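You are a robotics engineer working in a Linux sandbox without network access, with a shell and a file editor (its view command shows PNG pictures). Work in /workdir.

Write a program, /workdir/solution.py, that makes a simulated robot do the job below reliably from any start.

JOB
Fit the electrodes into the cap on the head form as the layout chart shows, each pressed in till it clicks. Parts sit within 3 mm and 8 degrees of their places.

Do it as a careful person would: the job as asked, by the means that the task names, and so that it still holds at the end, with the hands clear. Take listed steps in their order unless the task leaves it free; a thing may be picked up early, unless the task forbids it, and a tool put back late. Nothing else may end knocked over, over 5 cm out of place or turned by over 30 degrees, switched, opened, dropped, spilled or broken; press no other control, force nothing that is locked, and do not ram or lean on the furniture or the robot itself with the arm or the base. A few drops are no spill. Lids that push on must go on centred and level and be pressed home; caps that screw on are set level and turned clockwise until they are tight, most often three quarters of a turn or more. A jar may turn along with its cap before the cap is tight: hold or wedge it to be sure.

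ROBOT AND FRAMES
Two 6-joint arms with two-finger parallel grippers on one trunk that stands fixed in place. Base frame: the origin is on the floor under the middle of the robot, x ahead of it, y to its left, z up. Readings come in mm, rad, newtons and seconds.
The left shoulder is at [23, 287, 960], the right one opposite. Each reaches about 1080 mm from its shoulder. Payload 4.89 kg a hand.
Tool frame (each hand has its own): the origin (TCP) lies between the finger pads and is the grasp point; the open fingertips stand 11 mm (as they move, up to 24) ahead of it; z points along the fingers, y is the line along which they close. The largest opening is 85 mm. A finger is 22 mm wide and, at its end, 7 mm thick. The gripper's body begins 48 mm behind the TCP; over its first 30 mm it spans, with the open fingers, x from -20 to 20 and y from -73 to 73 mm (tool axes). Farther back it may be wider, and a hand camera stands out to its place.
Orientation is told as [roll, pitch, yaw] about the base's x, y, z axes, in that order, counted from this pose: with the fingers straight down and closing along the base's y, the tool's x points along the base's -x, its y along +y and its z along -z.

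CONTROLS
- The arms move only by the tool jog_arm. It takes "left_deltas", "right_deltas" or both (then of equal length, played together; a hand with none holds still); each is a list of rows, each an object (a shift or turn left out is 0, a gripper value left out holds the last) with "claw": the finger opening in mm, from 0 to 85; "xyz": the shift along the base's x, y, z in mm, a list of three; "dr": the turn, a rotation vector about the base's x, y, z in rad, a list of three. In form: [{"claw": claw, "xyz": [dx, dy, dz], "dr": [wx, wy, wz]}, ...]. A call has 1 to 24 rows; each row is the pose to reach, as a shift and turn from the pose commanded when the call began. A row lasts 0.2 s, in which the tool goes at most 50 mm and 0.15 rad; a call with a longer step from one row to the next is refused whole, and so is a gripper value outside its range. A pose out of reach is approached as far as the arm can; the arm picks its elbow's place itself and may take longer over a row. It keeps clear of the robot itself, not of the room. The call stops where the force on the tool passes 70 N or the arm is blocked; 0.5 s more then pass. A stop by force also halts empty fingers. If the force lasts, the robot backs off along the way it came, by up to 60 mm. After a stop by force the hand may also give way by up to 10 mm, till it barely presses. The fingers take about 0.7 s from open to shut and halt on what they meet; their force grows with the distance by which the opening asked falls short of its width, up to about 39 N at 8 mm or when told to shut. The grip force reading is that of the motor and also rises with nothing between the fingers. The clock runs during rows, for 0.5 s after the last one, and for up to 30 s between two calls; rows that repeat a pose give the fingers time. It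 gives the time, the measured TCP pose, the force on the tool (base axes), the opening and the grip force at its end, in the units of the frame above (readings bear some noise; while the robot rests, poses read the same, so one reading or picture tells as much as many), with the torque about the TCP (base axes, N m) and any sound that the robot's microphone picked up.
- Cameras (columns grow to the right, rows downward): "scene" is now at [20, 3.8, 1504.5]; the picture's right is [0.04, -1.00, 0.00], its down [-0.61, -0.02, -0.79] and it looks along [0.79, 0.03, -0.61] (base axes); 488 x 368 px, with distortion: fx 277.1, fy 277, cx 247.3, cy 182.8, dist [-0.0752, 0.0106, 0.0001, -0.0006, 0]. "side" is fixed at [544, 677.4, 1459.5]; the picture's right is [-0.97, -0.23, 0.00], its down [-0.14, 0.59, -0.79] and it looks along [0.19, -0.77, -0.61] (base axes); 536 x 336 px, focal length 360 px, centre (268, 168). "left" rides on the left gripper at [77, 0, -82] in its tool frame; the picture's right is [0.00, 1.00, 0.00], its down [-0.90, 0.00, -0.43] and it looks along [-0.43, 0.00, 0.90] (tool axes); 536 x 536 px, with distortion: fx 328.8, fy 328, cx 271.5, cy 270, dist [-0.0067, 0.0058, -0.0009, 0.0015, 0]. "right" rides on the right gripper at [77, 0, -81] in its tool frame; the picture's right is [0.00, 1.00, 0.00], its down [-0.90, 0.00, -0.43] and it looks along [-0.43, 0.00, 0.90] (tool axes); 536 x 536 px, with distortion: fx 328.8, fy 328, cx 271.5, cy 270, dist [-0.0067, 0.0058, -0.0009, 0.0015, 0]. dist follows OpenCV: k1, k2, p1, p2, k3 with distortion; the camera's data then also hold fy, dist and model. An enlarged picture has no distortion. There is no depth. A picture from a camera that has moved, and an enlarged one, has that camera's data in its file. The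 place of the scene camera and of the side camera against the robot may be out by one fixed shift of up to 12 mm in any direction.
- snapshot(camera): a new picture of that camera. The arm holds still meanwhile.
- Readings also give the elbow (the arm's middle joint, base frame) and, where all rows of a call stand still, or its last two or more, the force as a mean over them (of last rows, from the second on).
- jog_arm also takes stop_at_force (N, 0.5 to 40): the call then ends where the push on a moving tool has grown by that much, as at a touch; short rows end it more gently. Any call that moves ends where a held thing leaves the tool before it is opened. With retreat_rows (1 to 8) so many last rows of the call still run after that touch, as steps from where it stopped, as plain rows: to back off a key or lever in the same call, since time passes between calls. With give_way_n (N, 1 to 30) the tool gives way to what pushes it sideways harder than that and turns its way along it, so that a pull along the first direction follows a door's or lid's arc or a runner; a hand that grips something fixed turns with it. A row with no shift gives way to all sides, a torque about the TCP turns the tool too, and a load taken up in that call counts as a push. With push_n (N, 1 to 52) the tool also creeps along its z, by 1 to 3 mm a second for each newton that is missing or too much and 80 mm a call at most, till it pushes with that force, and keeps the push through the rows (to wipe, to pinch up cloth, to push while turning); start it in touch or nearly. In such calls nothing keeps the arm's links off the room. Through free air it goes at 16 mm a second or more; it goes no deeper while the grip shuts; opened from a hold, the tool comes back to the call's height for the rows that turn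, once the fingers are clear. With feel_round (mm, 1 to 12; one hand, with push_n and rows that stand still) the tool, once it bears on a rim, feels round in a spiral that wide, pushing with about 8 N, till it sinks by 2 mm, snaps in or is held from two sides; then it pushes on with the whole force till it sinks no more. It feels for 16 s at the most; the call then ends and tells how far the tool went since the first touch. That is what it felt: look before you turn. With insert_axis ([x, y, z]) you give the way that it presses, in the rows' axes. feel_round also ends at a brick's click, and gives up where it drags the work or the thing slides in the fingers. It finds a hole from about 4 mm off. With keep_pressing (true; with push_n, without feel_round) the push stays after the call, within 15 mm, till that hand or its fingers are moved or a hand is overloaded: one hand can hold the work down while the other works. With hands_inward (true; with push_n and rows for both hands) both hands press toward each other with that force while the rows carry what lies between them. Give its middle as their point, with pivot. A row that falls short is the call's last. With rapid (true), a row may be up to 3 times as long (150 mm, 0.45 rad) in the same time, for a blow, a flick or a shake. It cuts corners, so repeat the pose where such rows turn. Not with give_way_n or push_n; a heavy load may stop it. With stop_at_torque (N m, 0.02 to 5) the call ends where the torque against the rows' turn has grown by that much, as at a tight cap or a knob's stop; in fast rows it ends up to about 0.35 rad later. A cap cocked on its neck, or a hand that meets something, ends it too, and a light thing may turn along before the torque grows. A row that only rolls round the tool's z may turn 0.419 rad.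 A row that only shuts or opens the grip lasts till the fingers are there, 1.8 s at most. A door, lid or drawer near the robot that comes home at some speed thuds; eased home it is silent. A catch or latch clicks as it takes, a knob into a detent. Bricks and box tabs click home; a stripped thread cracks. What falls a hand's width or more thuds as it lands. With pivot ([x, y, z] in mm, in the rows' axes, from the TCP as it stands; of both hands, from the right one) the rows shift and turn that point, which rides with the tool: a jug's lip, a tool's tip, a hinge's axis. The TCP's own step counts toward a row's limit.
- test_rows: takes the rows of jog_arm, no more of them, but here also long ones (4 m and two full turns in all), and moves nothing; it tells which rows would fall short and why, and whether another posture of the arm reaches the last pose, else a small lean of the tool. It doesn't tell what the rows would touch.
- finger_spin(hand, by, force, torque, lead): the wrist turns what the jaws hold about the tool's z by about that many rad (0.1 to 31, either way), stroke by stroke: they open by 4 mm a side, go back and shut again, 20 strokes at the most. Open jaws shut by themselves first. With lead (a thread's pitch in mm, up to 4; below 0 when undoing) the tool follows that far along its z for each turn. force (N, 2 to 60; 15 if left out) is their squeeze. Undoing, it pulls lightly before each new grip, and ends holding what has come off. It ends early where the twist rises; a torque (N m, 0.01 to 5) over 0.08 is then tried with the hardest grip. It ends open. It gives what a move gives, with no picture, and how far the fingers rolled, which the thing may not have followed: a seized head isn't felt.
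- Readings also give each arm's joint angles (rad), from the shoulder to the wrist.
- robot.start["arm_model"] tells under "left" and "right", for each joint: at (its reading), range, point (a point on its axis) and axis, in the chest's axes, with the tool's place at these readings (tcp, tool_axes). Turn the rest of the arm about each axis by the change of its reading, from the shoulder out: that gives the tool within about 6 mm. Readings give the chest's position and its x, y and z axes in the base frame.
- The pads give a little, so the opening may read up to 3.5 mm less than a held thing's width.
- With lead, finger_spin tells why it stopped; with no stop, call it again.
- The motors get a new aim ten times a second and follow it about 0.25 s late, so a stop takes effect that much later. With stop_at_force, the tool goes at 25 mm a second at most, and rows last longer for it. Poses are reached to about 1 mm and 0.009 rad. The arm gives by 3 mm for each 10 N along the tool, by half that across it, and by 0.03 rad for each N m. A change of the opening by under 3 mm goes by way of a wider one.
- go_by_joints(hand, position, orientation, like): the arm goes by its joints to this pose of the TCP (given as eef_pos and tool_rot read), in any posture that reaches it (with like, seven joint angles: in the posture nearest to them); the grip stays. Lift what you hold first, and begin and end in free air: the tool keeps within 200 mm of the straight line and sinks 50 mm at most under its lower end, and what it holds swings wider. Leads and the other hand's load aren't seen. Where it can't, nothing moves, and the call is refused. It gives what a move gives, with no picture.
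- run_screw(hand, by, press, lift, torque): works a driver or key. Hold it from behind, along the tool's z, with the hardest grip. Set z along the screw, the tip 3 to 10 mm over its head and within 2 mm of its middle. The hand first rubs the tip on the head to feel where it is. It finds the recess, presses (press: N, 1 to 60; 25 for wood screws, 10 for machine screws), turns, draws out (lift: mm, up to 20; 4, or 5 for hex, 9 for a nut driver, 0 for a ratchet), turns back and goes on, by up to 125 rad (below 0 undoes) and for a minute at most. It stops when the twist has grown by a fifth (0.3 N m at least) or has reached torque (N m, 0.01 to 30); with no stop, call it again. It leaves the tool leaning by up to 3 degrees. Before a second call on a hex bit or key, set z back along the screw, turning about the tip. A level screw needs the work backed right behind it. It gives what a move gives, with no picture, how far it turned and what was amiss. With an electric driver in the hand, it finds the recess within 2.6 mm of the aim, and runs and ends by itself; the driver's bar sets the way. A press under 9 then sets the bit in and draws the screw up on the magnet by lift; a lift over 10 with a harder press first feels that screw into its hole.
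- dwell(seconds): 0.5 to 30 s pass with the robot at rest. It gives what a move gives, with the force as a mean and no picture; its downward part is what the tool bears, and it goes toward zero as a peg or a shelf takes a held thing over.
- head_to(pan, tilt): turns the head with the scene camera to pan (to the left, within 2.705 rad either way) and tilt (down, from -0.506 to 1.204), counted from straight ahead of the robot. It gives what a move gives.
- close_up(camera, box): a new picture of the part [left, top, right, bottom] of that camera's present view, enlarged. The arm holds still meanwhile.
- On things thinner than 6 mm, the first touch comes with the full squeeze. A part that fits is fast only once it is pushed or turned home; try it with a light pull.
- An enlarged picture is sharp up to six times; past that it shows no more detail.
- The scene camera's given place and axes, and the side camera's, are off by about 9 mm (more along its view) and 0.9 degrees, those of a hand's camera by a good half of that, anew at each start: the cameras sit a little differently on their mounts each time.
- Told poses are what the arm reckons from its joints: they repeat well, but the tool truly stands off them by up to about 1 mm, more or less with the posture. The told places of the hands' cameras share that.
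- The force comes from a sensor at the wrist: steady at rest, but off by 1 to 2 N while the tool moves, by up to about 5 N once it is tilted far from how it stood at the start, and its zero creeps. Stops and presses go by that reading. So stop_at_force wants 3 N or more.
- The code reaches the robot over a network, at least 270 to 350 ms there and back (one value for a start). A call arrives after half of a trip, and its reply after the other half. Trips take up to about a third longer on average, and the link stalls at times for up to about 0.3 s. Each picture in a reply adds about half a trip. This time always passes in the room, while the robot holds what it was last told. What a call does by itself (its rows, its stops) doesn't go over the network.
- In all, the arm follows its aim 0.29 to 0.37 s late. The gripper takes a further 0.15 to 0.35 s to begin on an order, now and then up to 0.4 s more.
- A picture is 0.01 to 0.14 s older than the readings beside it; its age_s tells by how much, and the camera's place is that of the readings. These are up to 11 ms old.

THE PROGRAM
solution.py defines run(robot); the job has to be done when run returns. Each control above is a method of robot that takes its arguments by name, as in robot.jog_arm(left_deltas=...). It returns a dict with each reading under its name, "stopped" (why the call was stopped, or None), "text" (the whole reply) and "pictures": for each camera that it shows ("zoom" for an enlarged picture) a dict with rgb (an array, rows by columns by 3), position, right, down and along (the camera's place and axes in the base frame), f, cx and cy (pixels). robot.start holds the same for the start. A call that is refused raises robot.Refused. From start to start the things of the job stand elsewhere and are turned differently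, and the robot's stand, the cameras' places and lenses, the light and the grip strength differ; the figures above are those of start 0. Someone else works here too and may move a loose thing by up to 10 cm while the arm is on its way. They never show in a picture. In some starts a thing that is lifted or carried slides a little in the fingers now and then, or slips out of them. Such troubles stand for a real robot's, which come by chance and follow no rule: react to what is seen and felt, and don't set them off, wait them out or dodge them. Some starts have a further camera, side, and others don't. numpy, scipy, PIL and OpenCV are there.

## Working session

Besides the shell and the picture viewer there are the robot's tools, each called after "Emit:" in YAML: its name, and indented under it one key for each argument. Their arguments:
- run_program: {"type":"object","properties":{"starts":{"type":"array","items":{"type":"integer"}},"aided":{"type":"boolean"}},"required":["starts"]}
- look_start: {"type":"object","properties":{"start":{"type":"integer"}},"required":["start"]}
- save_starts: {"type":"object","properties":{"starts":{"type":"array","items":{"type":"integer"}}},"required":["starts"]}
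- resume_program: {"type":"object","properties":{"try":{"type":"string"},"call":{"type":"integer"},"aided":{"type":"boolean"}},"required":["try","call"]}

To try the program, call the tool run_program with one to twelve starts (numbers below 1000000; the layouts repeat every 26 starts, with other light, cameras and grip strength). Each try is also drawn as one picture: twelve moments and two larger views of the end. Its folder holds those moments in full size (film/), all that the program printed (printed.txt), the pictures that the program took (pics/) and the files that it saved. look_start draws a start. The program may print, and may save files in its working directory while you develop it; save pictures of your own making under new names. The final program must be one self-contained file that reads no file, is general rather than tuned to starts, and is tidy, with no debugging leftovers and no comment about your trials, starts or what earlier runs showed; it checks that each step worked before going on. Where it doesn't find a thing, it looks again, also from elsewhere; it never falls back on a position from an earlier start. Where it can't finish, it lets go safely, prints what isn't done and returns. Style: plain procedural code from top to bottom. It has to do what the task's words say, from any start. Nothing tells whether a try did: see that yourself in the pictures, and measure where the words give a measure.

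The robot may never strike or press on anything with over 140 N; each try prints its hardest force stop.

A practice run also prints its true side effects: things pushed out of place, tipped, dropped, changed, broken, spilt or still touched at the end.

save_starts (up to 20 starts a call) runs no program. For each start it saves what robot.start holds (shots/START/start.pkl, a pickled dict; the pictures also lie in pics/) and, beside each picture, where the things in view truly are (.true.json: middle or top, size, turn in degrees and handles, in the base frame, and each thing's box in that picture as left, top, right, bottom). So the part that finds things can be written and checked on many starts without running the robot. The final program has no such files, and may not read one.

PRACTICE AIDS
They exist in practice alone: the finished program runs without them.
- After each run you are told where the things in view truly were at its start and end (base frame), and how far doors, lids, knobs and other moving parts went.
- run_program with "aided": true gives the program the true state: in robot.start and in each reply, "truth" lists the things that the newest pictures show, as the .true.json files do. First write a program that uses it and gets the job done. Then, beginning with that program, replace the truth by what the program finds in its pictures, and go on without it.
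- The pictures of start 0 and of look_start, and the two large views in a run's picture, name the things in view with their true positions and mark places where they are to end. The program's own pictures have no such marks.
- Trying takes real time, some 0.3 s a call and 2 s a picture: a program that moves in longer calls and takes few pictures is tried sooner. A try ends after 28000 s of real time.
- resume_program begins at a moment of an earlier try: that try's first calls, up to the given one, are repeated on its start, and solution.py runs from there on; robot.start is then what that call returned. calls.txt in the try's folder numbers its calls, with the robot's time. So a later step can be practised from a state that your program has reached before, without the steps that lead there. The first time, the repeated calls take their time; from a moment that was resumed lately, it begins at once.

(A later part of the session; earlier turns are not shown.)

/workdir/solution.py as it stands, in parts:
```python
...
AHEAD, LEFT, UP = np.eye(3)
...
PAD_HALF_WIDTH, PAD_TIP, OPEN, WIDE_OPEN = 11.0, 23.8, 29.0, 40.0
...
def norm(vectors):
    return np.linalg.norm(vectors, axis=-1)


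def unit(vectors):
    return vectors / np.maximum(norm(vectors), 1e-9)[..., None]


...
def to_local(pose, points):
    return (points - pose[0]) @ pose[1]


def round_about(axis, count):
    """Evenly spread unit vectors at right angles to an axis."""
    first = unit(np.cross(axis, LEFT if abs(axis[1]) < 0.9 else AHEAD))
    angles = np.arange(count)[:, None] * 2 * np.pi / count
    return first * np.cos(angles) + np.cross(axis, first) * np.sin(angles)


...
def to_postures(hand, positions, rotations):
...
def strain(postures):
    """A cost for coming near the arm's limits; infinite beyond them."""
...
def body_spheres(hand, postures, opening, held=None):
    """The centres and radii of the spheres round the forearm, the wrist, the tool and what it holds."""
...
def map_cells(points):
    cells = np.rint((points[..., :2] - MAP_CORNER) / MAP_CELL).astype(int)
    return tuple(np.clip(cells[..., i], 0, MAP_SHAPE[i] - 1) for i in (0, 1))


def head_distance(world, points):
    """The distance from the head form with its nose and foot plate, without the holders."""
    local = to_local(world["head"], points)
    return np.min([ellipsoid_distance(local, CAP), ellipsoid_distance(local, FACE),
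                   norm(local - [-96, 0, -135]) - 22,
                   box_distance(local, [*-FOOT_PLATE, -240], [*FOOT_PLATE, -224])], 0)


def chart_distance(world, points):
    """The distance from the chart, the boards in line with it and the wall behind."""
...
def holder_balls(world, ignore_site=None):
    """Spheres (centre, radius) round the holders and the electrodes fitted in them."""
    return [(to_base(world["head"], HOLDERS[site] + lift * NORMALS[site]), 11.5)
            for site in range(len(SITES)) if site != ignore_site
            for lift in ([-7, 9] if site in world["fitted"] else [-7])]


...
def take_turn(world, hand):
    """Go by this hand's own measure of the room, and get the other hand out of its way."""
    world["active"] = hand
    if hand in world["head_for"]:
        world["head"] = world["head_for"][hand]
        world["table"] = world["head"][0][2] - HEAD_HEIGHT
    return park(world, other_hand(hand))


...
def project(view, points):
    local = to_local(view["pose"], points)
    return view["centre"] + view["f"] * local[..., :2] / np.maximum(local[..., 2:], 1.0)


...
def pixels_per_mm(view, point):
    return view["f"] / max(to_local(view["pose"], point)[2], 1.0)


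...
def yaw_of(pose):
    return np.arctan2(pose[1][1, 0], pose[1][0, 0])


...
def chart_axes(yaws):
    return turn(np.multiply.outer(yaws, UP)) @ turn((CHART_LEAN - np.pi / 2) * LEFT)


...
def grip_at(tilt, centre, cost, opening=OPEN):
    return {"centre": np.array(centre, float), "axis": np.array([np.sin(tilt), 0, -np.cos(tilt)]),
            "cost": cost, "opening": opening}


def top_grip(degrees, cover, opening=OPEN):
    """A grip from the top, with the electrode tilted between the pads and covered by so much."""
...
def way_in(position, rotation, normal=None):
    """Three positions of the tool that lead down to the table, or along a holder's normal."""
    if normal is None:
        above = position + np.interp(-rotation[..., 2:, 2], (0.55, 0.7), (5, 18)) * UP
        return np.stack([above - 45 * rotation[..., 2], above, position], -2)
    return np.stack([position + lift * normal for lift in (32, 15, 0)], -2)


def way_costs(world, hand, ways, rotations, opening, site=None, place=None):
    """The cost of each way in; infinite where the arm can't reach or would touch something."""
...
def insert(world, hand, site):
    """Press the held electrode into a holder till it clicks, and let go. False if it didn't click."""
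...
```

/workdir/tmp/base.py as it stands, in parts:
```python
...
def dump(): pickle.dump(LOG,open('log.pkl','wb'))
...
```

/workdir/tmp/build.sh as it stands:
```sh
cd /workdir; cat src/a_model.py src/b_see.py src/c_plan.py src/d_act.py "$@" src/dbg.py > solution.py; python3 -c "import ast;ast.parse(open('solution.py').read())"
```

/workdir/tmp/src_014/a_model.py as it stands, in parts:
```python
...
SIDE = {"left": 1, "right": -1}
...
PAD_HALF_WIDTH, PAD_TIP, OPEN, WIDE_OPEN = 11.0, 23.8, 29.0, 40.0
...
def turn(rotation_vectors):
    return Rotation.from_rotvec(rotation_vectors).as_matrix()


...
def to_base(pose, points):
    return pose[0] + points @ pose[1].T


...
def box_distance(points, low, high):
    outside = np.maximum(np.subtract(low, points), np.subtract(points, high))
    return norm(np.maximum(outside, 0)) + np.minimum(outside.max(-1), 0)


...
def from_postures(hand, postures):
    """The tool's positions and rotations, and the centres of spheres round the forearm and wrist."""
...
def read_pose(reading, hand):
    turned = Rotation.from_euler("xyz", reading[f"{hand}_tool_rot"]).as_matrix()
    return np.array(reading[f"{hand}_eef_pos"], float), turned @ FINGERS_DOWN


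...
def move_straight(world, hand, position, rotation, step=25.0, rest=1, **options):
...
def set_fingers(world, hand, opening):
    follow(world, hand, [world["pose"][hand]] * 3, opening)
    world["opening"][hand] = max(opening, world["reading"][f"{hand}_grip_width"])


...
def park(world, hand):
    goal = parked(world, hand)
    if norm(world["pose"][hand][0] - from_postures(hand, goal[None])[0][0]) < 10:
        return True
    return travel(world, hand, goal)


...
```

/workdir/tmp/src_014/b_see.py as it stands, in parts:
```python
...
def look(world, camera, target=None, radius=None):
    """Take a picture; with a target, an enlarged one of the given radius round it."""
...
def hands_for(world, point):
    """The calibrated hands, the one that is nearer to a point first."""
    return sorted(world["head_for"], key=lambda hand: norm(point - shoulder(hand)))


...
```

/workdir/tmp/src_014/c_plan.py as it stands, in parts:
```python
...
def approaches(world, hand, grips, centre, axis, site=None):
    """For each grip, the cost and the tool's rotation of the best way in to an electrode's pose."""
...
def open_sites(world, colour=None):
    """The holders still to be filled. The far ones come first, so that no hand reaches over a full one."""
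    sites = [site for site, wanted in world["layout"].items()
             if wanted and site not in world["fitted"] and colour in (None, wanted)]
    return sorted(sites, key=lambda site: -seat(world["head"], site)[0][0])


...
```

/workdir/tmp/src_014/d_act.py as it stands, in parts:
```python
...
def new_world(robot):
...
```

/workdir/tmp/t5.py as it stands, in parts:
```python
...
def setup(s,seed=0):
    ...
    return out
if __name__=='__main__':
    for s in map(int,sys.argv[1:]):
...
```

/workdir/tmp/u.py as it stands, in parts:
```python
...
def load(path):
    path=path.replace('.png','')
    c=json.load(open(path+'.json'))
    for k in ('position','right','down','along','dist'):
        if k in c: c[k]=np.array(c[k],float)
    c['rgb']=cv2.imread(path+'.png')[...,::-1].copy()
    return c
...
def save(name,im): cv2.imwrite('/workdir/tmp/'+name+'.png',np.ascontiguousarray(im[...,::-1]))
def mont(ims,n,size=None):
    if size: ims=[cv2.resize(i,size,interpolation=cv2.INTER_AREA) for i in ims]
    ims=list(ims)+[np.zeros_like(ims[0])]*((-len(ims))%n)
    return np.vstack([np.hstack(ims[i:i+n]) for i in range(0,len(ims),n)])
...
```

View /workdir/tmp/a.png

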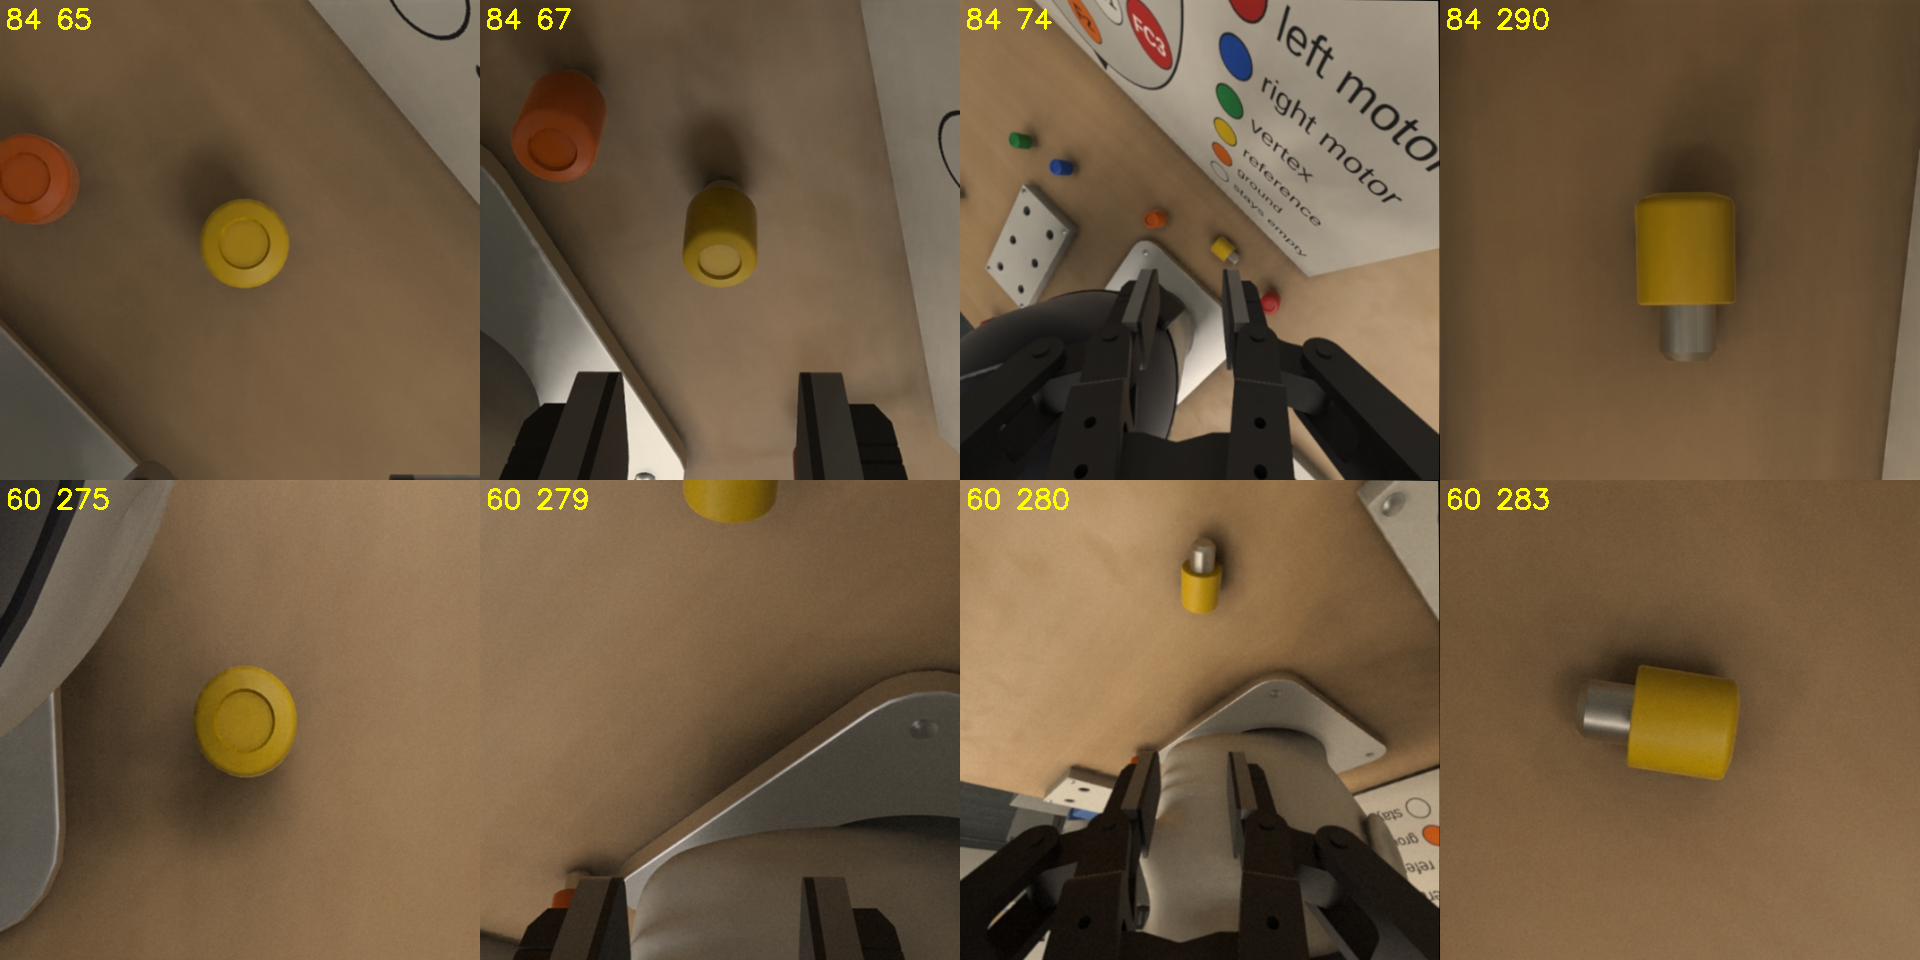

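```bash
cd /workdir && cat > tmp/t16.py <<'E'
import sys; sys.path.insert(0,'tmp'); sys.path.insert(0,'.')
from u import *
import solution as S
np.set_printoptions(precision=2,suppress=True,linewidth=200)
def diag(w,p,grips,axis=S.UP,hands=S.SIDE):
    res=[]
    for hand in hands:
      for g in grips:
        side=S.round_about(axis,180); fr=np.stack([np.cross(side,axis),side,np.broadcast_to(axis,side.shape)],2)
        R=fr@np.array([np.cross(S.LEFT,g['axis']),S.LEFT,g['axis']])
        ways=S.way_in(p-R@g['centre'],R)
        P=S.to_postures(hand,ways.reshape(-1,3),np.repeat(R,3,0))
        ok=np.isfinite(S.strain(P).reshape(-1,3).max(1))
        if not ok.any(): continue
        P=P[np.repeat(ok,3)]
        c,r=S.body_spheres(hand,P,g['opening'])
        h=c[...,2]-w['table']
        ds=np.array([S.head_distance(w,c),S.chart_distance(w,c)-6,np.hypot(w['room'][S.map_cells(c)],np.maximum(h-15,0)),h+.5,np.min([S.norm(c-a)-b for a,b in S.holder_balls(w)],0)])-r
        ds=ds.reshape(5,-1,3*len(r)); d=ds.min(0); k=d.min(1).argmax(); j=d[k].argmin()
        res.append((round(d.min(1)[k],1),hand,round(np.degrees(np.arctan2(g['axis'][0],-g['axis'][2]))),P[3*k+2],divmod(int(j),len(r)),['head','chart','room','table','holder'][ds[:,k,j].argmin()],ds[:,k].min(1)))
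    return sorted(res,key=lambda r:-r[0])
if __name__=='__main__':
  w=pickle.load(open('runs/014_start84/world.pkl','rb')); print(w['head'][0],S.to_local(w['head'],w['chart'][0]),S.yaw_of((0,w['chart'][1]@S.chart_axes(0).T)),w['loose'],list(w['head_for']))
  p=np.array([911.2,-280.2,w['table']+8.5])
  for f in (w['fitted'],[]):
    w['fitted']=f; print(len(f))
    for hand in S.SIDE:
      for r in diag(w,p,S.ROUGH_GRIPS,hands=[hand])[:4]: print('  ',*r)
  im=np.uint8(w['free'])*255; im=np.dstack([im]*3)
  for o in w['loose']: cv2.circle(im,tuple(int(i) for i in S.map_cells(o['centre'])[::-1]),3,(255,0,0),-1)
  save('a',cv2.resize(im[150:450,120:520][::-1,::-1],None,fx=2,fy=2,interpolation=0))
E
python3 tmp/t16.py
```

```text
[ 775.86 -279.67  952.3 ] [269.92 194.27 -91.62] -0.08111252953547655 [{'colour': 'blue', 'centre': array([ 938.96, -575.34,  737.4 ]), 'axis': array([0., 0., 1.])}, {'colour': 'yellow', 'centre': array([ 913.95, -282.35,  737.4 ]), 'axis': array([0., 0., 1.])}] ['right', 'left']
10
   -3.1 right 65 [  -0.28  688.33 -107.69   -0.07    1.13   -1.49] (2, 50) chart [-2.87 -3.07  9.33  4.12 44.68]
   -3.3 right -15 [  0.07 794.15  36.57  -0.14  -0.22  -2.15] (1, 48) head [-3.33  1.76 16.61  5.   -1.04]
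   -3.4 right -15 [  0.07 794.15  38.57  -0.14  -0.22  -2.15] (1, 48) head [-3.35  2.74 17.13  7.    0.27]
   -3.7 right 65 [  -0.28  688.33 -105.69   -0.07    1.13   -1.49] (1, 48) head [-3.68 -2.14 10.97  6.12 43.7 ]
0
   -3.1 right 65 [  -0.28  688.33 -107.69   -0.07    1.13   -1.49] (2, 50) chart [-2.87 -3.07  9.33  4.12 48.23]
   -3.3 right -15 [  0.07 794.15  36.57  -0.14  -0.22  -2.15] (1, 48) head [-3.33  1.76 16.61  5.    8.25]
   -3.4 right -15 [  0.07 794.15  38.57  -0.14  -0.22  -2.15] (1, 48) head [-3.35  2.74 17.13  7.   10.14]
   -3.7 right 65 [  -0.28  688.33 -105.69   -0.07    1.13   -1.49] (1, 48) head [-3.68 -2.14 10.97  6.12 47.51]
```

View /workdir/tmp/a.png

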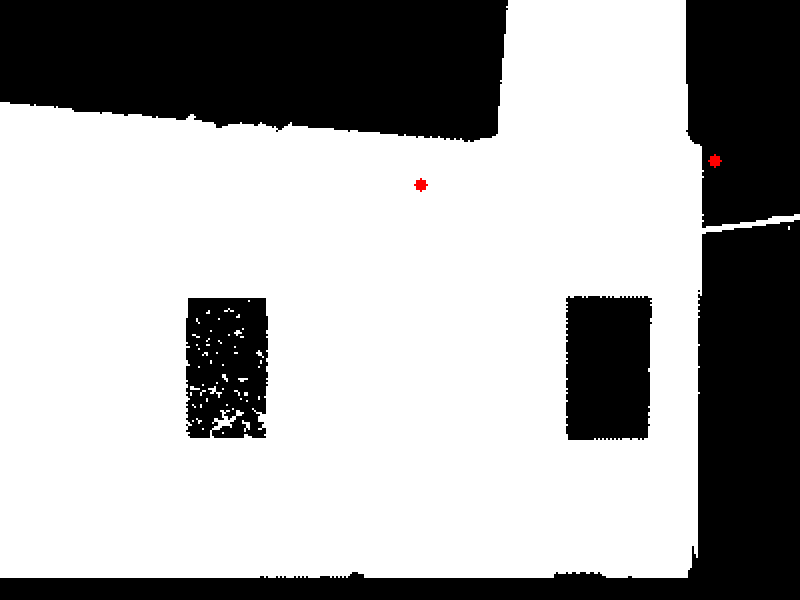

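```bash
cd /workdir && cat > tmp/t23.py <<'E'
import sys; sys.path.insert(0,'tmp'); sys.path.insert(0,'.')
from u import *
import glob, re, solution as S
np.set_printoptions(precision=0,suppress=True,linewidth=200)
for d in sorted(glob.glob('runs/009_*')+glob.glob('runs/01[014]_*')):
    N=open(d+'/notes.txt').read().split('\n'); L=None
    for k,l in enumerate(N):
        if 'LOST' in l or 'gripped 0.' in l or 'before None' in l:
            L=L or pickle.load(open(d+'/log.pkl','rb')); i=int(l.split()[0])
            col=[m.split()[2] for m in N[:k] if 'PLAN' in m][-1]
            j=i-1
            h=[x for x in S.SIDE if f'{x}_deltas' in L[j]['args'] or L[j]['args'].get('camera')==x][0]
            w=pickle.loads(L[j]['world']); p=S.to_local(w['head'],S.read_pose(L[j],h)[0])+[0,0,232]
            old=[o['centre'] for o in w['loose']]; new=None
            for e in L[i:]:
                for o in pickle.loads(e['world'])['loose']:
                    if o['colour']==col and S.norm(o['centre']-w['head'][0])<450 and all(S.norm(o['centre']-q)>22 for q in old): new=o['centre']; break
                if new is not None: break
            q=None if new is None else S.to_local(w['head'],new)[:2]
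            print(d[5:],l[:14],col,'tcp',p,'->',q,None if q is None else round(S.norm(q-p[:2])))
E
python3 tmp/t23.py
```

```text
009_start28 222 LOST left tcp [-54.   0. 284.] -> None None
009_start32 237 LOST right tcp [  96. -104.  179.] -> None None
010_start36 357 LOST blue tcp [-168. -152.   54.] -> [-157. -157.] 12
010_start39 62 LOST orange tcp [ 26.  46. 331.] -> [53. 89.] 51
010_start41 172 LOST blue tcp [-155.   51.   68.] -> [-162.   79.] 29
010_start47 211 LOST blue tcp [-56. 107. 240.] -> [-159.  191.] 133
011_start40 272 LOST yellow tcp [ 65. -83. 278.] -> [ 190. -179.] 157
011_start43 178 gripped 0. blue tcp [-13. 271.  37.] -> [-64. 288.] 54
011_start44 217 gripped 0. red tcp [136. -42.  39.] -> [176.  40.] 91
011_start44 239 LOST orange tcp [-84.  51. 273.] -> [ 66. 130.] 169Traceback (most recent call last):
  File "/workdir/tmp/t23.py", line 13, in <module>
    w=pickle.loads(L[j]['world']); p=S.to_local(w['head'],S.read_pose(L[j],h)[0])+[0,0,232]
                                                          ~~~~~~~~~~~^^^^^^^^
  File "/workdir/solution.py", line 312, in read_pose
    turned = Rotation.from_euler("xyz", reading[f"{hand}_tool_rot"]).as_matrix()
                                        ~~~~~~~^^^^^^^^^^^^^^^^^^^^
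KeyError: 'left_tool_rot'
```

```bash
cd /workdir && sed -i 's/            j=i-1/            j=max(k for k in range(i) if L[k]["call"]=="jog_arm")/' tmp/t23.py && python3 tmp/t23.py | tail -n +11; python3 tmp/calls.py 009_start32 232-239 | cut -c1-200; python3 tmp/calls.py 009_start28 219-224 | cut -c1-200; grep -n "^2[2-9][0-9] " runs/009_start28/notes.txt | cut -c1-120 | head -20
```

```text
011_start45 149 before Non blue tcp [-179.  -70.  100.] -> [-216. -110.] 54
011_start46 306 before Non orange tcp [-129.   68.   96.] -> [-175.  132.] 79
011_start54 62 gripped 0.  red tcp [ 100. -227.   37.] -> [-186. -173.] 291
011_start58 89 LOST blue tcp [-70. 332. 100.] -> [-98. -84.] 417
011_start58 146 LOST red tcp [128. -90.  96.] -> [104. -57.] 40
011_start58 157 LOST red tcp [  46. -137.  167.] -> [ 16. -87.] 58
011_start58 353 LOST red tcp [-11.  -3. 321.] -> [-87.  87.] 117
014_start60 279 before Non yellow tcp [-122.   60.   96.] -> [-139.   84.] 30
014_start84 70 gripped 0.  yellow tcp [135.  32.  39.] -> [138.  -0.] 33
232 r 10 d [ 0.4  0.1 44.8]  pos [ 906.8 -346.3  777.3] F [-1.3 -0.   0. ] T [-0.3 20.  -1. ] 29.7  
233 r 8 d [ 4.6  0.  17.4]  pos [ 906.7 -346.5  758.9] F [-0.8 -0.4 -0.1] T [-6.6 12.  -1.4] 29.7  
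234 r 3 d [0. 0. 0.] 0.0 pos [ 906.7 -346.6  759. ] F [-1.1 -0.6 -0. ] T [-7.2 15.  -0.2] 16.8  
235 close_up {'camera': 'right', 'box': [207, 272, 340, 404]}
236 r 5 d [ -4.6  -0.  -62.4]  pos [ 905.9 -358.3  820.7] F [-1.3 -0.6 -0.3] T [-6.9 19.   0.8] 16.8  
237 r 20 d [  54.4   65.6 -149.9]  pos [ 870.4 -385.   899.7] F [-0.7  1.2 -0.2] T [19.   9.8 -1.3] 0.0 thud stopped in row 12 (right hand): the held thing left the tool; the commanded pose is now the
238 r 3 d [0. 0. 0.] 29.0 pos [ 870.4 -384.6  899.8] F [-1.3  1.4  0.1] T [20.3 16.4 -1.2] 28.8 thud, thud 
239 r 20 d [ -25.9 -187.5   34.7]  pos [ 687.7 -426.4  858.9] F [ 1.8  0.1 -0. ] T [  2.  -24.9  -0. ] 28.8  
219 l 3 d [0. 0. 0.] 0.0 pos [598.7 -23.2 756.2] F [0.2 1.1 0.5] T [18.7 -1.6  0. ] 16.8  
220 close_up {'camera': 'left', 'box': [221, 276, 344, 399]}
221 l 5 d [  0.1  -0.  -63. ]  pos [598.4 -23.3 819.8] F [-0.2  0.6  1.7] T [10.6  4.3  0. ] 16.8  
222 l 10 d [-166.5  -58.1 -145. ]  pos [ 719.7  -81.4 1004. ] F [-0.4  0.5  1.2] T [11.6  6.  -3.2] 0.0 thud stopped in row 10 (left hand): the held thing left the tool; the commanded pose is now the 
223 l 3 d [0. 0. 0.] 29.0 pos [ 719.7  -81.3 1004.2] F [-0.3  0.2  1.2] T [ 5.5  5.  -2.6] 28.7  
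224 l 15 d [-182.5   55.3  105.6]  pos [681.3  58.8 841.6] F [-0.6 -1.1  0.9] T [-15.4  11.5  -1.1] 28.7  
117:220 gripped 16.8 [ 0.4, 1. ,-0.5] [ 0.06,-0.28,-0.36]
118:220 held [ 0.81, 0.92,-0.55, 7.42] 0.17 0.67
119:222    >> jog_arm stopped in row 10 (left hand): the held thing left the tool; the commanded pose is now the measure
120:222 LOST
121:226 rest yellow [0.87,0.89,0.45,0.45,0.64,1.3 ,1.34,1.11,1.02,1.03] [706.81,-27.69,728.36] [-0.77,-0.64, 0.  ]
122:226 pin 0.84 4.83
123:229 rest blue [0.72,0.83,0.41,0.21,0.21,1.08,1.17,1.22,1.15,1.17] [692.61, 12.58,728.36] [-0.1,-1. , 0. ]
124:229 pin 2.94 10.06
125:229 NO PLAN
126:233 rest red [0.06,0.42,0.83,0.81,0.83,1.11,0.74,1.4 ,1.41,1.41] [ 589.34,-250.62, 738.25] [0.,0.,1.]
127:233 PLAN right red 0. 0. 0.46 FC3
128:235 before [ 0.12, 0.5 , 0.09,-0.3 ] [-0.42, 0.07, 0.02]
129:239 gripped 16.8 [-0.1,-0.2, 0.1] [-0.11, 0.07,-0.36]
130:239 held [ 1.1 ,-1.09,-1.49,10.25] 0.19 0.72
131:242 held [ 0.53, 0.  , 0.04,-0.55] 0.09 0.36
132:243 press 17 0.49 0.93
133:244 press 15. 0.43 0.44
134:245 press 13. 0.02 0.73
135:246 press 11. 0.66 0.11
136:247 press 9. 0.39 0.24
```

```bash
cd /workdir && cat > tmp/t24.py <<'E'
import sys; sys.path.insert(0,'tmp'); sys.path.insert(0,'.')
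from t5 import *
import os
def cases(n):
    rng=np.random.default_rng(5); out=[]
    while len(out)<n:
        s=int(rng.integers(26)); l=np.r_[rng.uniform(-170,170),rng.uniform(-230,230),0]; ax=S.turn(rng.uniform(0,7)*S.UP)@S.AHEAD
        pts=l+np.array([-15,-6,3])[:,None]*ax
        plate=S.box_distance(pts,[-82,-77,-9],[82,77,9]); rack=S.box_distance(abs(pts),[-72,139,-9],[72,225,9])
        if S.norm(pts).min()<45: continue
        if plate[1]<0: z=8
        elif rack[1]<0: z=15
        elif min(plate.min(),rack.min())>8.5: z=0
        else: continue
        out.append((s,l,ax,z,rng.random(17)<rng.random()))
    return out
WS={}
def world(c):
    s,l,ax,z,f=c
    if s not in WS: WS[s]=setup(s)
    w=dict(WS[s]); w['loose']=[]; w['fitted']=[i for i in S.open_sites(w) if f[i]]; w['table']=w['head'][0][2]-S.HEAD_HEIGHT
    p=S.to_base(w['head'],l); p[2]=w['table']+8.5+z
    return w,p,w['head'][1]@ax
def feasible(w,p,ax,extra=()):
    for th in (False,True):
        w['thorough']=th
        for grips,a in ((S.RAISING_GRIPS,ax),(S.ROUGH_GRIPS,S.UP),*[(g,ax if k else S.UP) for g,k in extra]):
            for h in S.hands_for(w,p):
                if np.isfinite(S.approaches(w,h,grips,p,a)[0]).any(): return True
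    return False
if __name__=='__main__':
    C=cases(700); bad=[c for c in C if S.chart_distance(world(c)[0],world(c)[1])>9 and not feasible(*world(c))]
    pickle.dump(bad,open('tmp/hard.pkl','wb')); print(len(bad),'of',len(C),'; on plate',sum(c[3]==8 for c in bad),'of',sum(c[3]==8 for c in C))
    print(' '.join(f"{c[0]}:({c[1][0]:.0f},{c[1][1]:.0f})" for c in bad if c[3]!=8))
E
time python3 tmp/t24.py
```

```text
63 of 700 ; on plate 34 of 85
1:(102,3) 4:(141,4) 25:(148,178) 5:(165,26) 17:(26,-99) 11:(105,39) 7:(102,64) 2:(169,-17) 3:(148,-85) 5:(159,87) 17:(-60,-89) 0:(136,-55) 7:(161,194) 14:(146,16) 14:(143,-17) 5:(159,11) 21:(145,76) 6:(170,-41) 7:(159,131) 21:(97,-49) 17:(39,-177) 10:(98,49) 15:(58,103) 10:(108,35) 10:(161,186) 15:(134,200) 17:(60,-218) 5:(163,114) 10:(143,11)
real	2m1.336s
user	1m58.924s
sys	0m2.228s
```

```bash
cd /workdir && cat > tmp/t25.py <<'E'
from t24 import *
from solution import *
bad=pickle.load(open('tmp/hard.pkl','rb'))
old=S.tool_spheres
def fine(opening):
    tip = PAD_TIP - 13 * (opening / 85) ** 2.3
    finger = [(x, 3.5, z, 4.5) for x in (-7.5, 0, 7.5) for z in (-3.5, -10, -18)]
    finger += [(-3, 8, -14, 7), (3, 8, -14, 7), (0, 9, -25, 11), (0, 12, -36, 14),
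               (-9, 8, -46, 13), (9, 8, -46, 13), (0, 22, -52, 16), (0,32,-72,15)]
    spheres = [(x, side * (opening / 2 + y), tip + z, radius) for side in (-1, 1) for x, y, z, radius in finger]
    spheres += [(0, y, -70, 17) for y in (-52, 52)]+[(0, y, -84, 26) for y in (-26, 26)]
    spheres += [(0, 0, -75, 34),(0,0,-105,44), (0, 0, -135, 44), (0, 0, -165, 44), (0, 0, -195, 44),
                (-30, 0, -112, 28), (52, 0, -115, 32), (82, 0, -93, 36)]
    return np.array(spheres, float)
def approaches(world, hand, grips, centre, axis, site=None):
    sideways = round_about(axis, 120 if world["thorough"] else 36)
    frames = np.stack([np.cross(sideways, axis), sideways, np.broadcast_to(axis, sideways.shape)], 2)
    def fr(a): x=unit(np.cross(LEFT,a)); return np.array([x,np.cross(a,x),a])
    rotations = np.array([frames @ fr(grip["axis"]) for grip in grips])
    positions = np.array([centre - turned @ grip["centre"] for turned, grip in zip(rotations, grips)])
    ways = way_in(positions, rotations, None if site is None else axis)
    costs = way_costs(world, hand, ways, rotations.reshape(-1, 3, 3), grips[0]["opening"], site, centre)
    costs = costs.reshape(len(grips), -1)
    return costs.min(1), rotations[np.arange(len(grips)), costs.argmin(1)]
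S.approaches=approaches
SIDEG=[{**g,'axis':turn(s*AHEAD)@g['axis']} for t in (0,15,-15,30,-30,45,-45) for g in [top_grip(t,11,40.)] for s in (-.24,.24)]
FLAT=[grip_at(np.radians(t),(-3*np.sign(t-90) if t!=90 else 0,0,z),2.) for t in (75,90,105,120,-60,-75,-105,-120) for z in (19.,22.)]
for name,sp,ex in (('A',fine,()),('B',old,[(SIDEG,0)]),('B2',old,[(FLAT,1)]),('A+B',fine,[(SIDEG,0)]),('A+B2',fine,[(FLAT,1)]))[int(sys.argv[1])::2]:
    S.tool_spheres=sp; left=[c for c in bad if not feasible(*world(c),ex)]
    print(name,'plate',sum(c[3]==8 for c in left),'off',sum(c[3]!=8 for c in left),' '.join(f"{c[0]}:({c[1][0]:.0f},{c[1][1]:.0f})" for c in left if c[3]!=8),flush=True)
E
cd tmp && ln -sfn ../shots shots 2>/dev/null; cd ..; rm -f tmp/shots; (PYTHONPATH=tmp python3 tmp/t25.py 0 > tmp/o0.txt 2>&1 & PYTHONPATH=tmp python3 tmp/t25.py 1 > tmp/o1.txt 2>&1; wait); cat tmp/o0.txt tmp/o1.txt
```

```text
Traceback (most recent call last):
  File "/workdir/tmp/t25.py", line 1, in <module>
    from t24 import *
  File "/workdir/tmp/t24.py", line 2, in <module>
    from t5 import *
  File "/workdir/tmp/t5.py", line 2, in <module>
    from u import *
  File "/workdir/tmp/u.py", line 1, in <module>
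    import numpy as np, cv2, json, glob, os
ModuleNotFoundError: No module named 'cv2'
Traceback (most recent call last):
  File "/workdir/tmp/t25.py", line 1, in <module>
    from t24 import *
  File "/workdir/tmp/t24.py", line 2, in <module>
    from t5 import *
  File "/workdir/tmp/t5.py", line 2, in <module>
    from u import *
  File "/workdir/tmp/u.py", line 1, in <module>
    import numpy as np, cv2, json, glob, os
ModuleNotFoundError: No module named 'cv2'
```

```bash
cd /workdir; (python3 tmp/t25.py 0 > tmp/o0.txt 2>&1 & python3 tmp/t25.py 1 > tmp/o1.txt 2>&1; wait); cat tmp/o0.txt tmp/o1.txt
```

```text
A plate 34 off 25 1:(102,3) 4:(141,4) 25:(148,178) 5:(165,26) 17:(26,-99) 11:(105,39) 2:(169,-17) 3:(148,-85) 5:(159,87) 17:(-60,-89) 0:(136,-55) 7:(161,194) 14:(143,-17) 5:(159,11) 6:(170,-41) 21:(97,-49) 17:(39,-177) 10:(98,49) 15:(58,103) 10:(108,35) 10:(161,186) 15:(134,200) 17:(60,-218) 5:(163,114) 10:(143,11)
B2 plate 34 off 27 1:(102,3) 4:(141,4) 25:(148,178) 5:(165,26) 17:(26,-99) 11:(105,39) 2:(169,-17) 3:(148,-85) 17:(-60,-89) 0:(136,-55) 7:(161,194) 14:(146,16) 14:(143,-17) 5:(159,11) 21:(145,76) 6:(170,-41) 7:(159,131) 21:(97,-49) 17:(39,-177) 10:(98,49) 15:(58,103) 10:(108,35) 10:(161,186) 15:(134,200) 17:(60,-218) 5:(163,114) 10:(143,11)
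A+B2 plate 34 off 23 1:(102,3) 4:(141,4) 25:(148,178) 5:(165,26) 17:(26,-99) 11:(105,39) 2:(169,-17) 3:(148,-85) 17:(-60,-89) 0:(136,-55) 7:(161,194) 14:(143,-17) 5:(159,11) 6:(170,-41) 21:(97,-49) 17:(39,-177) 10:(98,49) 15:(58,103) 10:(161,186) 15:(134,200) 17:(60,-218) 5:(163,114) 10:(143,11)
B plate 34 off 21 1:(102,3) 4:(141,4) 25:(148,178) 5:(165,26) 17:(26,-99) 2:(169,-17) 3:(148,-85) 5:(159,87) 0:(136,-55) 7:(161,194) 5:(159,11) 21:(145,76) 6:(170,-41) 17:(39,-177) 10:(98,49) 15:(58,103) 10:(108,35) 10:(161,186) 15:(134,200) 17:(60,-218) 5:(163,114)
A+B plate 34 off 18 1:(102,3) 4:(141,4) 25:(148,178) 5:(165,26) 17:(26,-99) 2:(169,-17) 3:(148,-85) 5:(159,87) 0:(136,-55) 7:(161,194) 5:(159,11) 6:(170,-41) 17:(39,-177) 10:(98,49) 15:(58,103) 10:(161,186) 15:(134,200) 17:(60,-218)
```

```bash
cd /workdir; cat > tmp/probe2.py <<'E'


def run(robot):
    world = new_world(robot)
    for hand in SIDE:
        park(world, hand)
        set_fingers(world, hand, WIDE_OPEN)
    robot.head_to(pan=0.15, tilt=0.55)
    out = []
    for spin in (-2.2, -0.63, 0.94):
        goal = np.array([0.05, 260, 230, 0.0, -1.15, spin])
        for posture in np.linspace(to_postures("left", *world["pose"]["left"])[0], goal, 6)[1:]:
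            p, r, _ = from_postures("left", posture[None])
            move_straight(world, "left", p[0], r[0], step=35)
        look(world, "scene")
        view = look(world, "scene", to_base(world["pose"]["left"], np.array([0, 0, -100.0])), 150)
        out.append((view, read_pose(world["reading"], "left")))
    pickle.dump(out, open("probe.pkl", "wb"))
E
sh tmp/build.sh tmp/probe2.py; echo ok
```

```text
ok
```

Emit:
run_program:
  starts: [0]
  aided: true

```text
start 0: the program ran to its end; ended at 46 s after 26 calls; force stops 0; side effects: none; picture: runs/015_start0/film.png
truly, at the start (base frame, mm): cap electrode middle [695.0, -34.0, 734.0], turned -45.0 degrees; cap electrode middle [900.0, -172.0, 734.0], turned 95.0 degrees; cap electrode middle [651.0, -29.0, 734.0], turned -134.0 degrees; cap electrode middle [745.0, -164.0, 734.0], turned 142.0 degrees; cap electrode middle [626.0, -155.0, 734.0], turned -22.0 degrees; cap electrode middle [727.0, 108.0, 734.0], turned -174.0 degrees; cap electrode middle [624.0, -233.0, 734.0], turned -8.0 degrees; cap electrode middle [911.0, 122.0, 734.0], turned 47.0 degrees; cap electrode middle [682.0, 238.0, 728.0], turned 36.0 degrees; cap electrode middle [888.0, 229.0, 734.0], turned -70.0 degrees; cap electrode middle [721.0, 57.0, 734.0], turned 142.0 degrees
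truly, at the end (base frame, mm): cap electrode middle [695.0, -34.0, 734.0], turned -45.0 degrees; cap electrode middle [900.0, -172.0, 734.0], turned 95.0 degrees; cap electrode middle [651.0, -29.0, 734.0], turned -134.0 degrees; cap electrode middle [745.0, -164.0, 734.0], turned 142.0 degrees; cap electrode middle [626.0, -155.0, 734.0], turned -22.0 degrees; cap electrode middle [727.0, 108.0, 734.0], turned -174.0 degrees; cap electrode middle [624.0, -233.0, 734.0], turned -8.0 degrees; cap electrode middle [911.0, 122.0, 734.0], turned 47.0 degrees; cap electrode middle [682.0, 238.0, 728.0], turned 36.0 degrees; cap electrode middle [888.0, 229.0, 734.0], turned -70.0 degrees; cap electrode middle [721.0, 57.0, 734.0], turned 142.0 degrees
```

```bash
cd /workdir; sh tmp/build.sh; cat > tmp/t26.py <<'E'
import sys; sys.path.insert(0,'tmp'); sys.path.insert(0,'.')
from u import *
import solution as S
from solution import *
exec(open('tmp/t25.py').read().split('old=S.tool_spheres')[1].split('def approaches')[0])
out=pickle.load(open('runs/015_start0/probe.pkl','rb')); rows=[]
off=np.array([float(a) for a in sys.argv[1:3]] or [0,0])
for fn in (S.tool_spheres,fine):
  for v,pose in out:
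    im=np.ascontiguousarray(np.uint8(np.clip(v['image'],0,1)**.55*255)); k=2; im=cv2.resize(im,None,fx=k,fy=k,interpolation=cv2.INTER_CUBIC); m=np.zeros(im.shape[:2],np.uint8)
    for s in fn(40):
        c=to_base(pose,s[:3]); p=(project(v,c)+off)*k; cv2.circle(m,tuple(int(round(x)) for x in p),int(round(s[3]*pixels_per_mm(v,c)*k)),1,-1)
    cv2.drawContours(im,cv2.findContours(m,cv2.RETR_LIST,cv2.CHAIN_APPROX_NONE)[0],-1,(255,0,0),1)
    rows.append(cv2.resize(im[:,60:-60],(640,550),interpolation=cv2.INTER_AREA))
    print(to_local(pose,v['pose'][0]).round(),pixels_per_mm(v,pose[0]))
save('a',mont(rows,3))
E
python3 tmp/t26.py
```

```text
[-574. -100. -131.] 1.1666044391811523
[  98. -574. -128.] 1.167218523104156
[ 574.   94. -132.] 1.167001562048159
[-574. -100. -131.] 1.1666044391811523
[  98. -574. -128.] 1.167218523104156
[ 574.   94. -132.] 1.167001562048159
```

View /workdir/tmp/a.png

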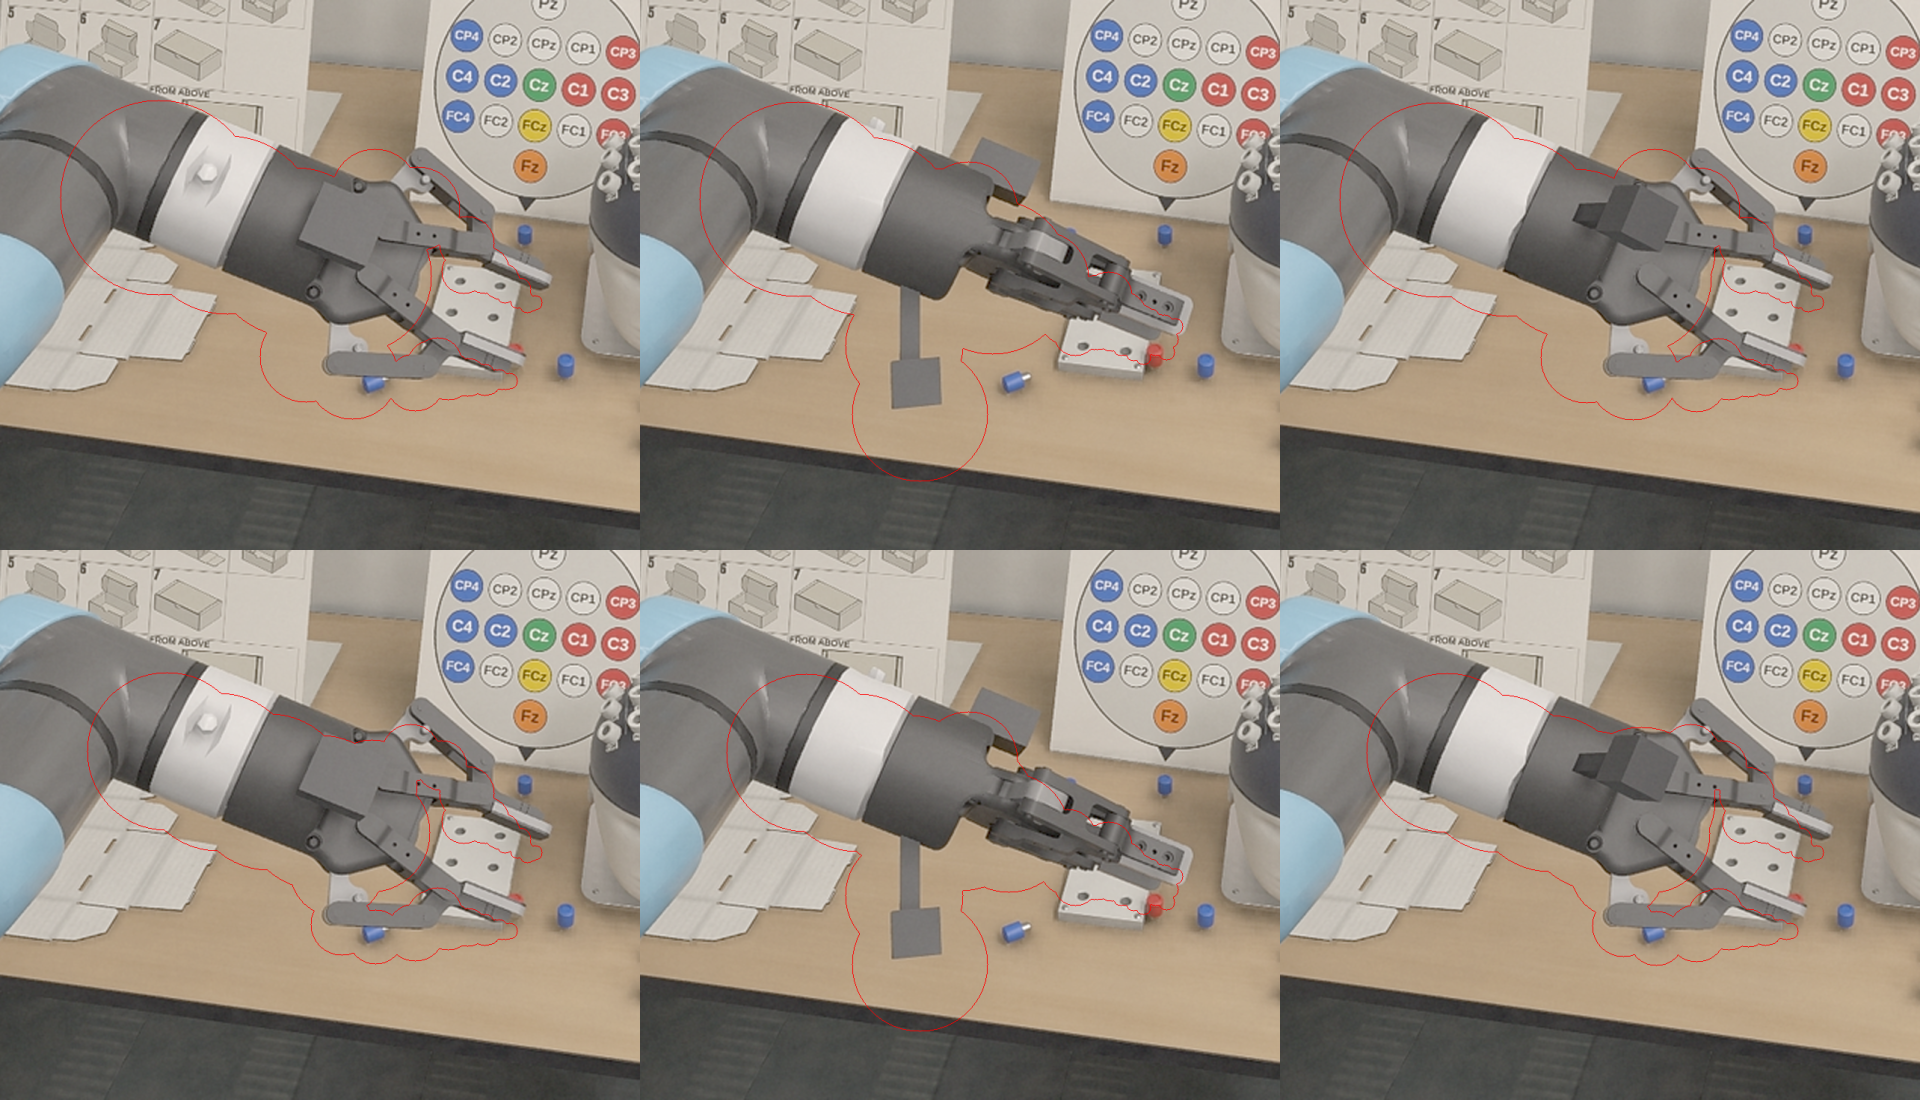

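```bash
cd /workdir; sed -i 's/for fn in (S.tool_spheres,fine)/for fn in (fine,)/' tmp/t26.py; python3 - <<'E'
s=open('tmp/t25.py').read()
s=s.replace('(-30, 0, -112, 28), (52, 0, -115, 32), (82, 0, -93, 36)]','(52, 0, -115, 20), (-36, -8, -98, 21), (-36, 8, -98, 21), (83, 0, -94, 28)]').replace(', (0,32,-72,15)]',', (0,33,-72,14)]')
open('tmp/t25.py','w').write(s)
E
python3 tmp/t26.py 6 -16 >/dev/null
```

```text
(no output)
```

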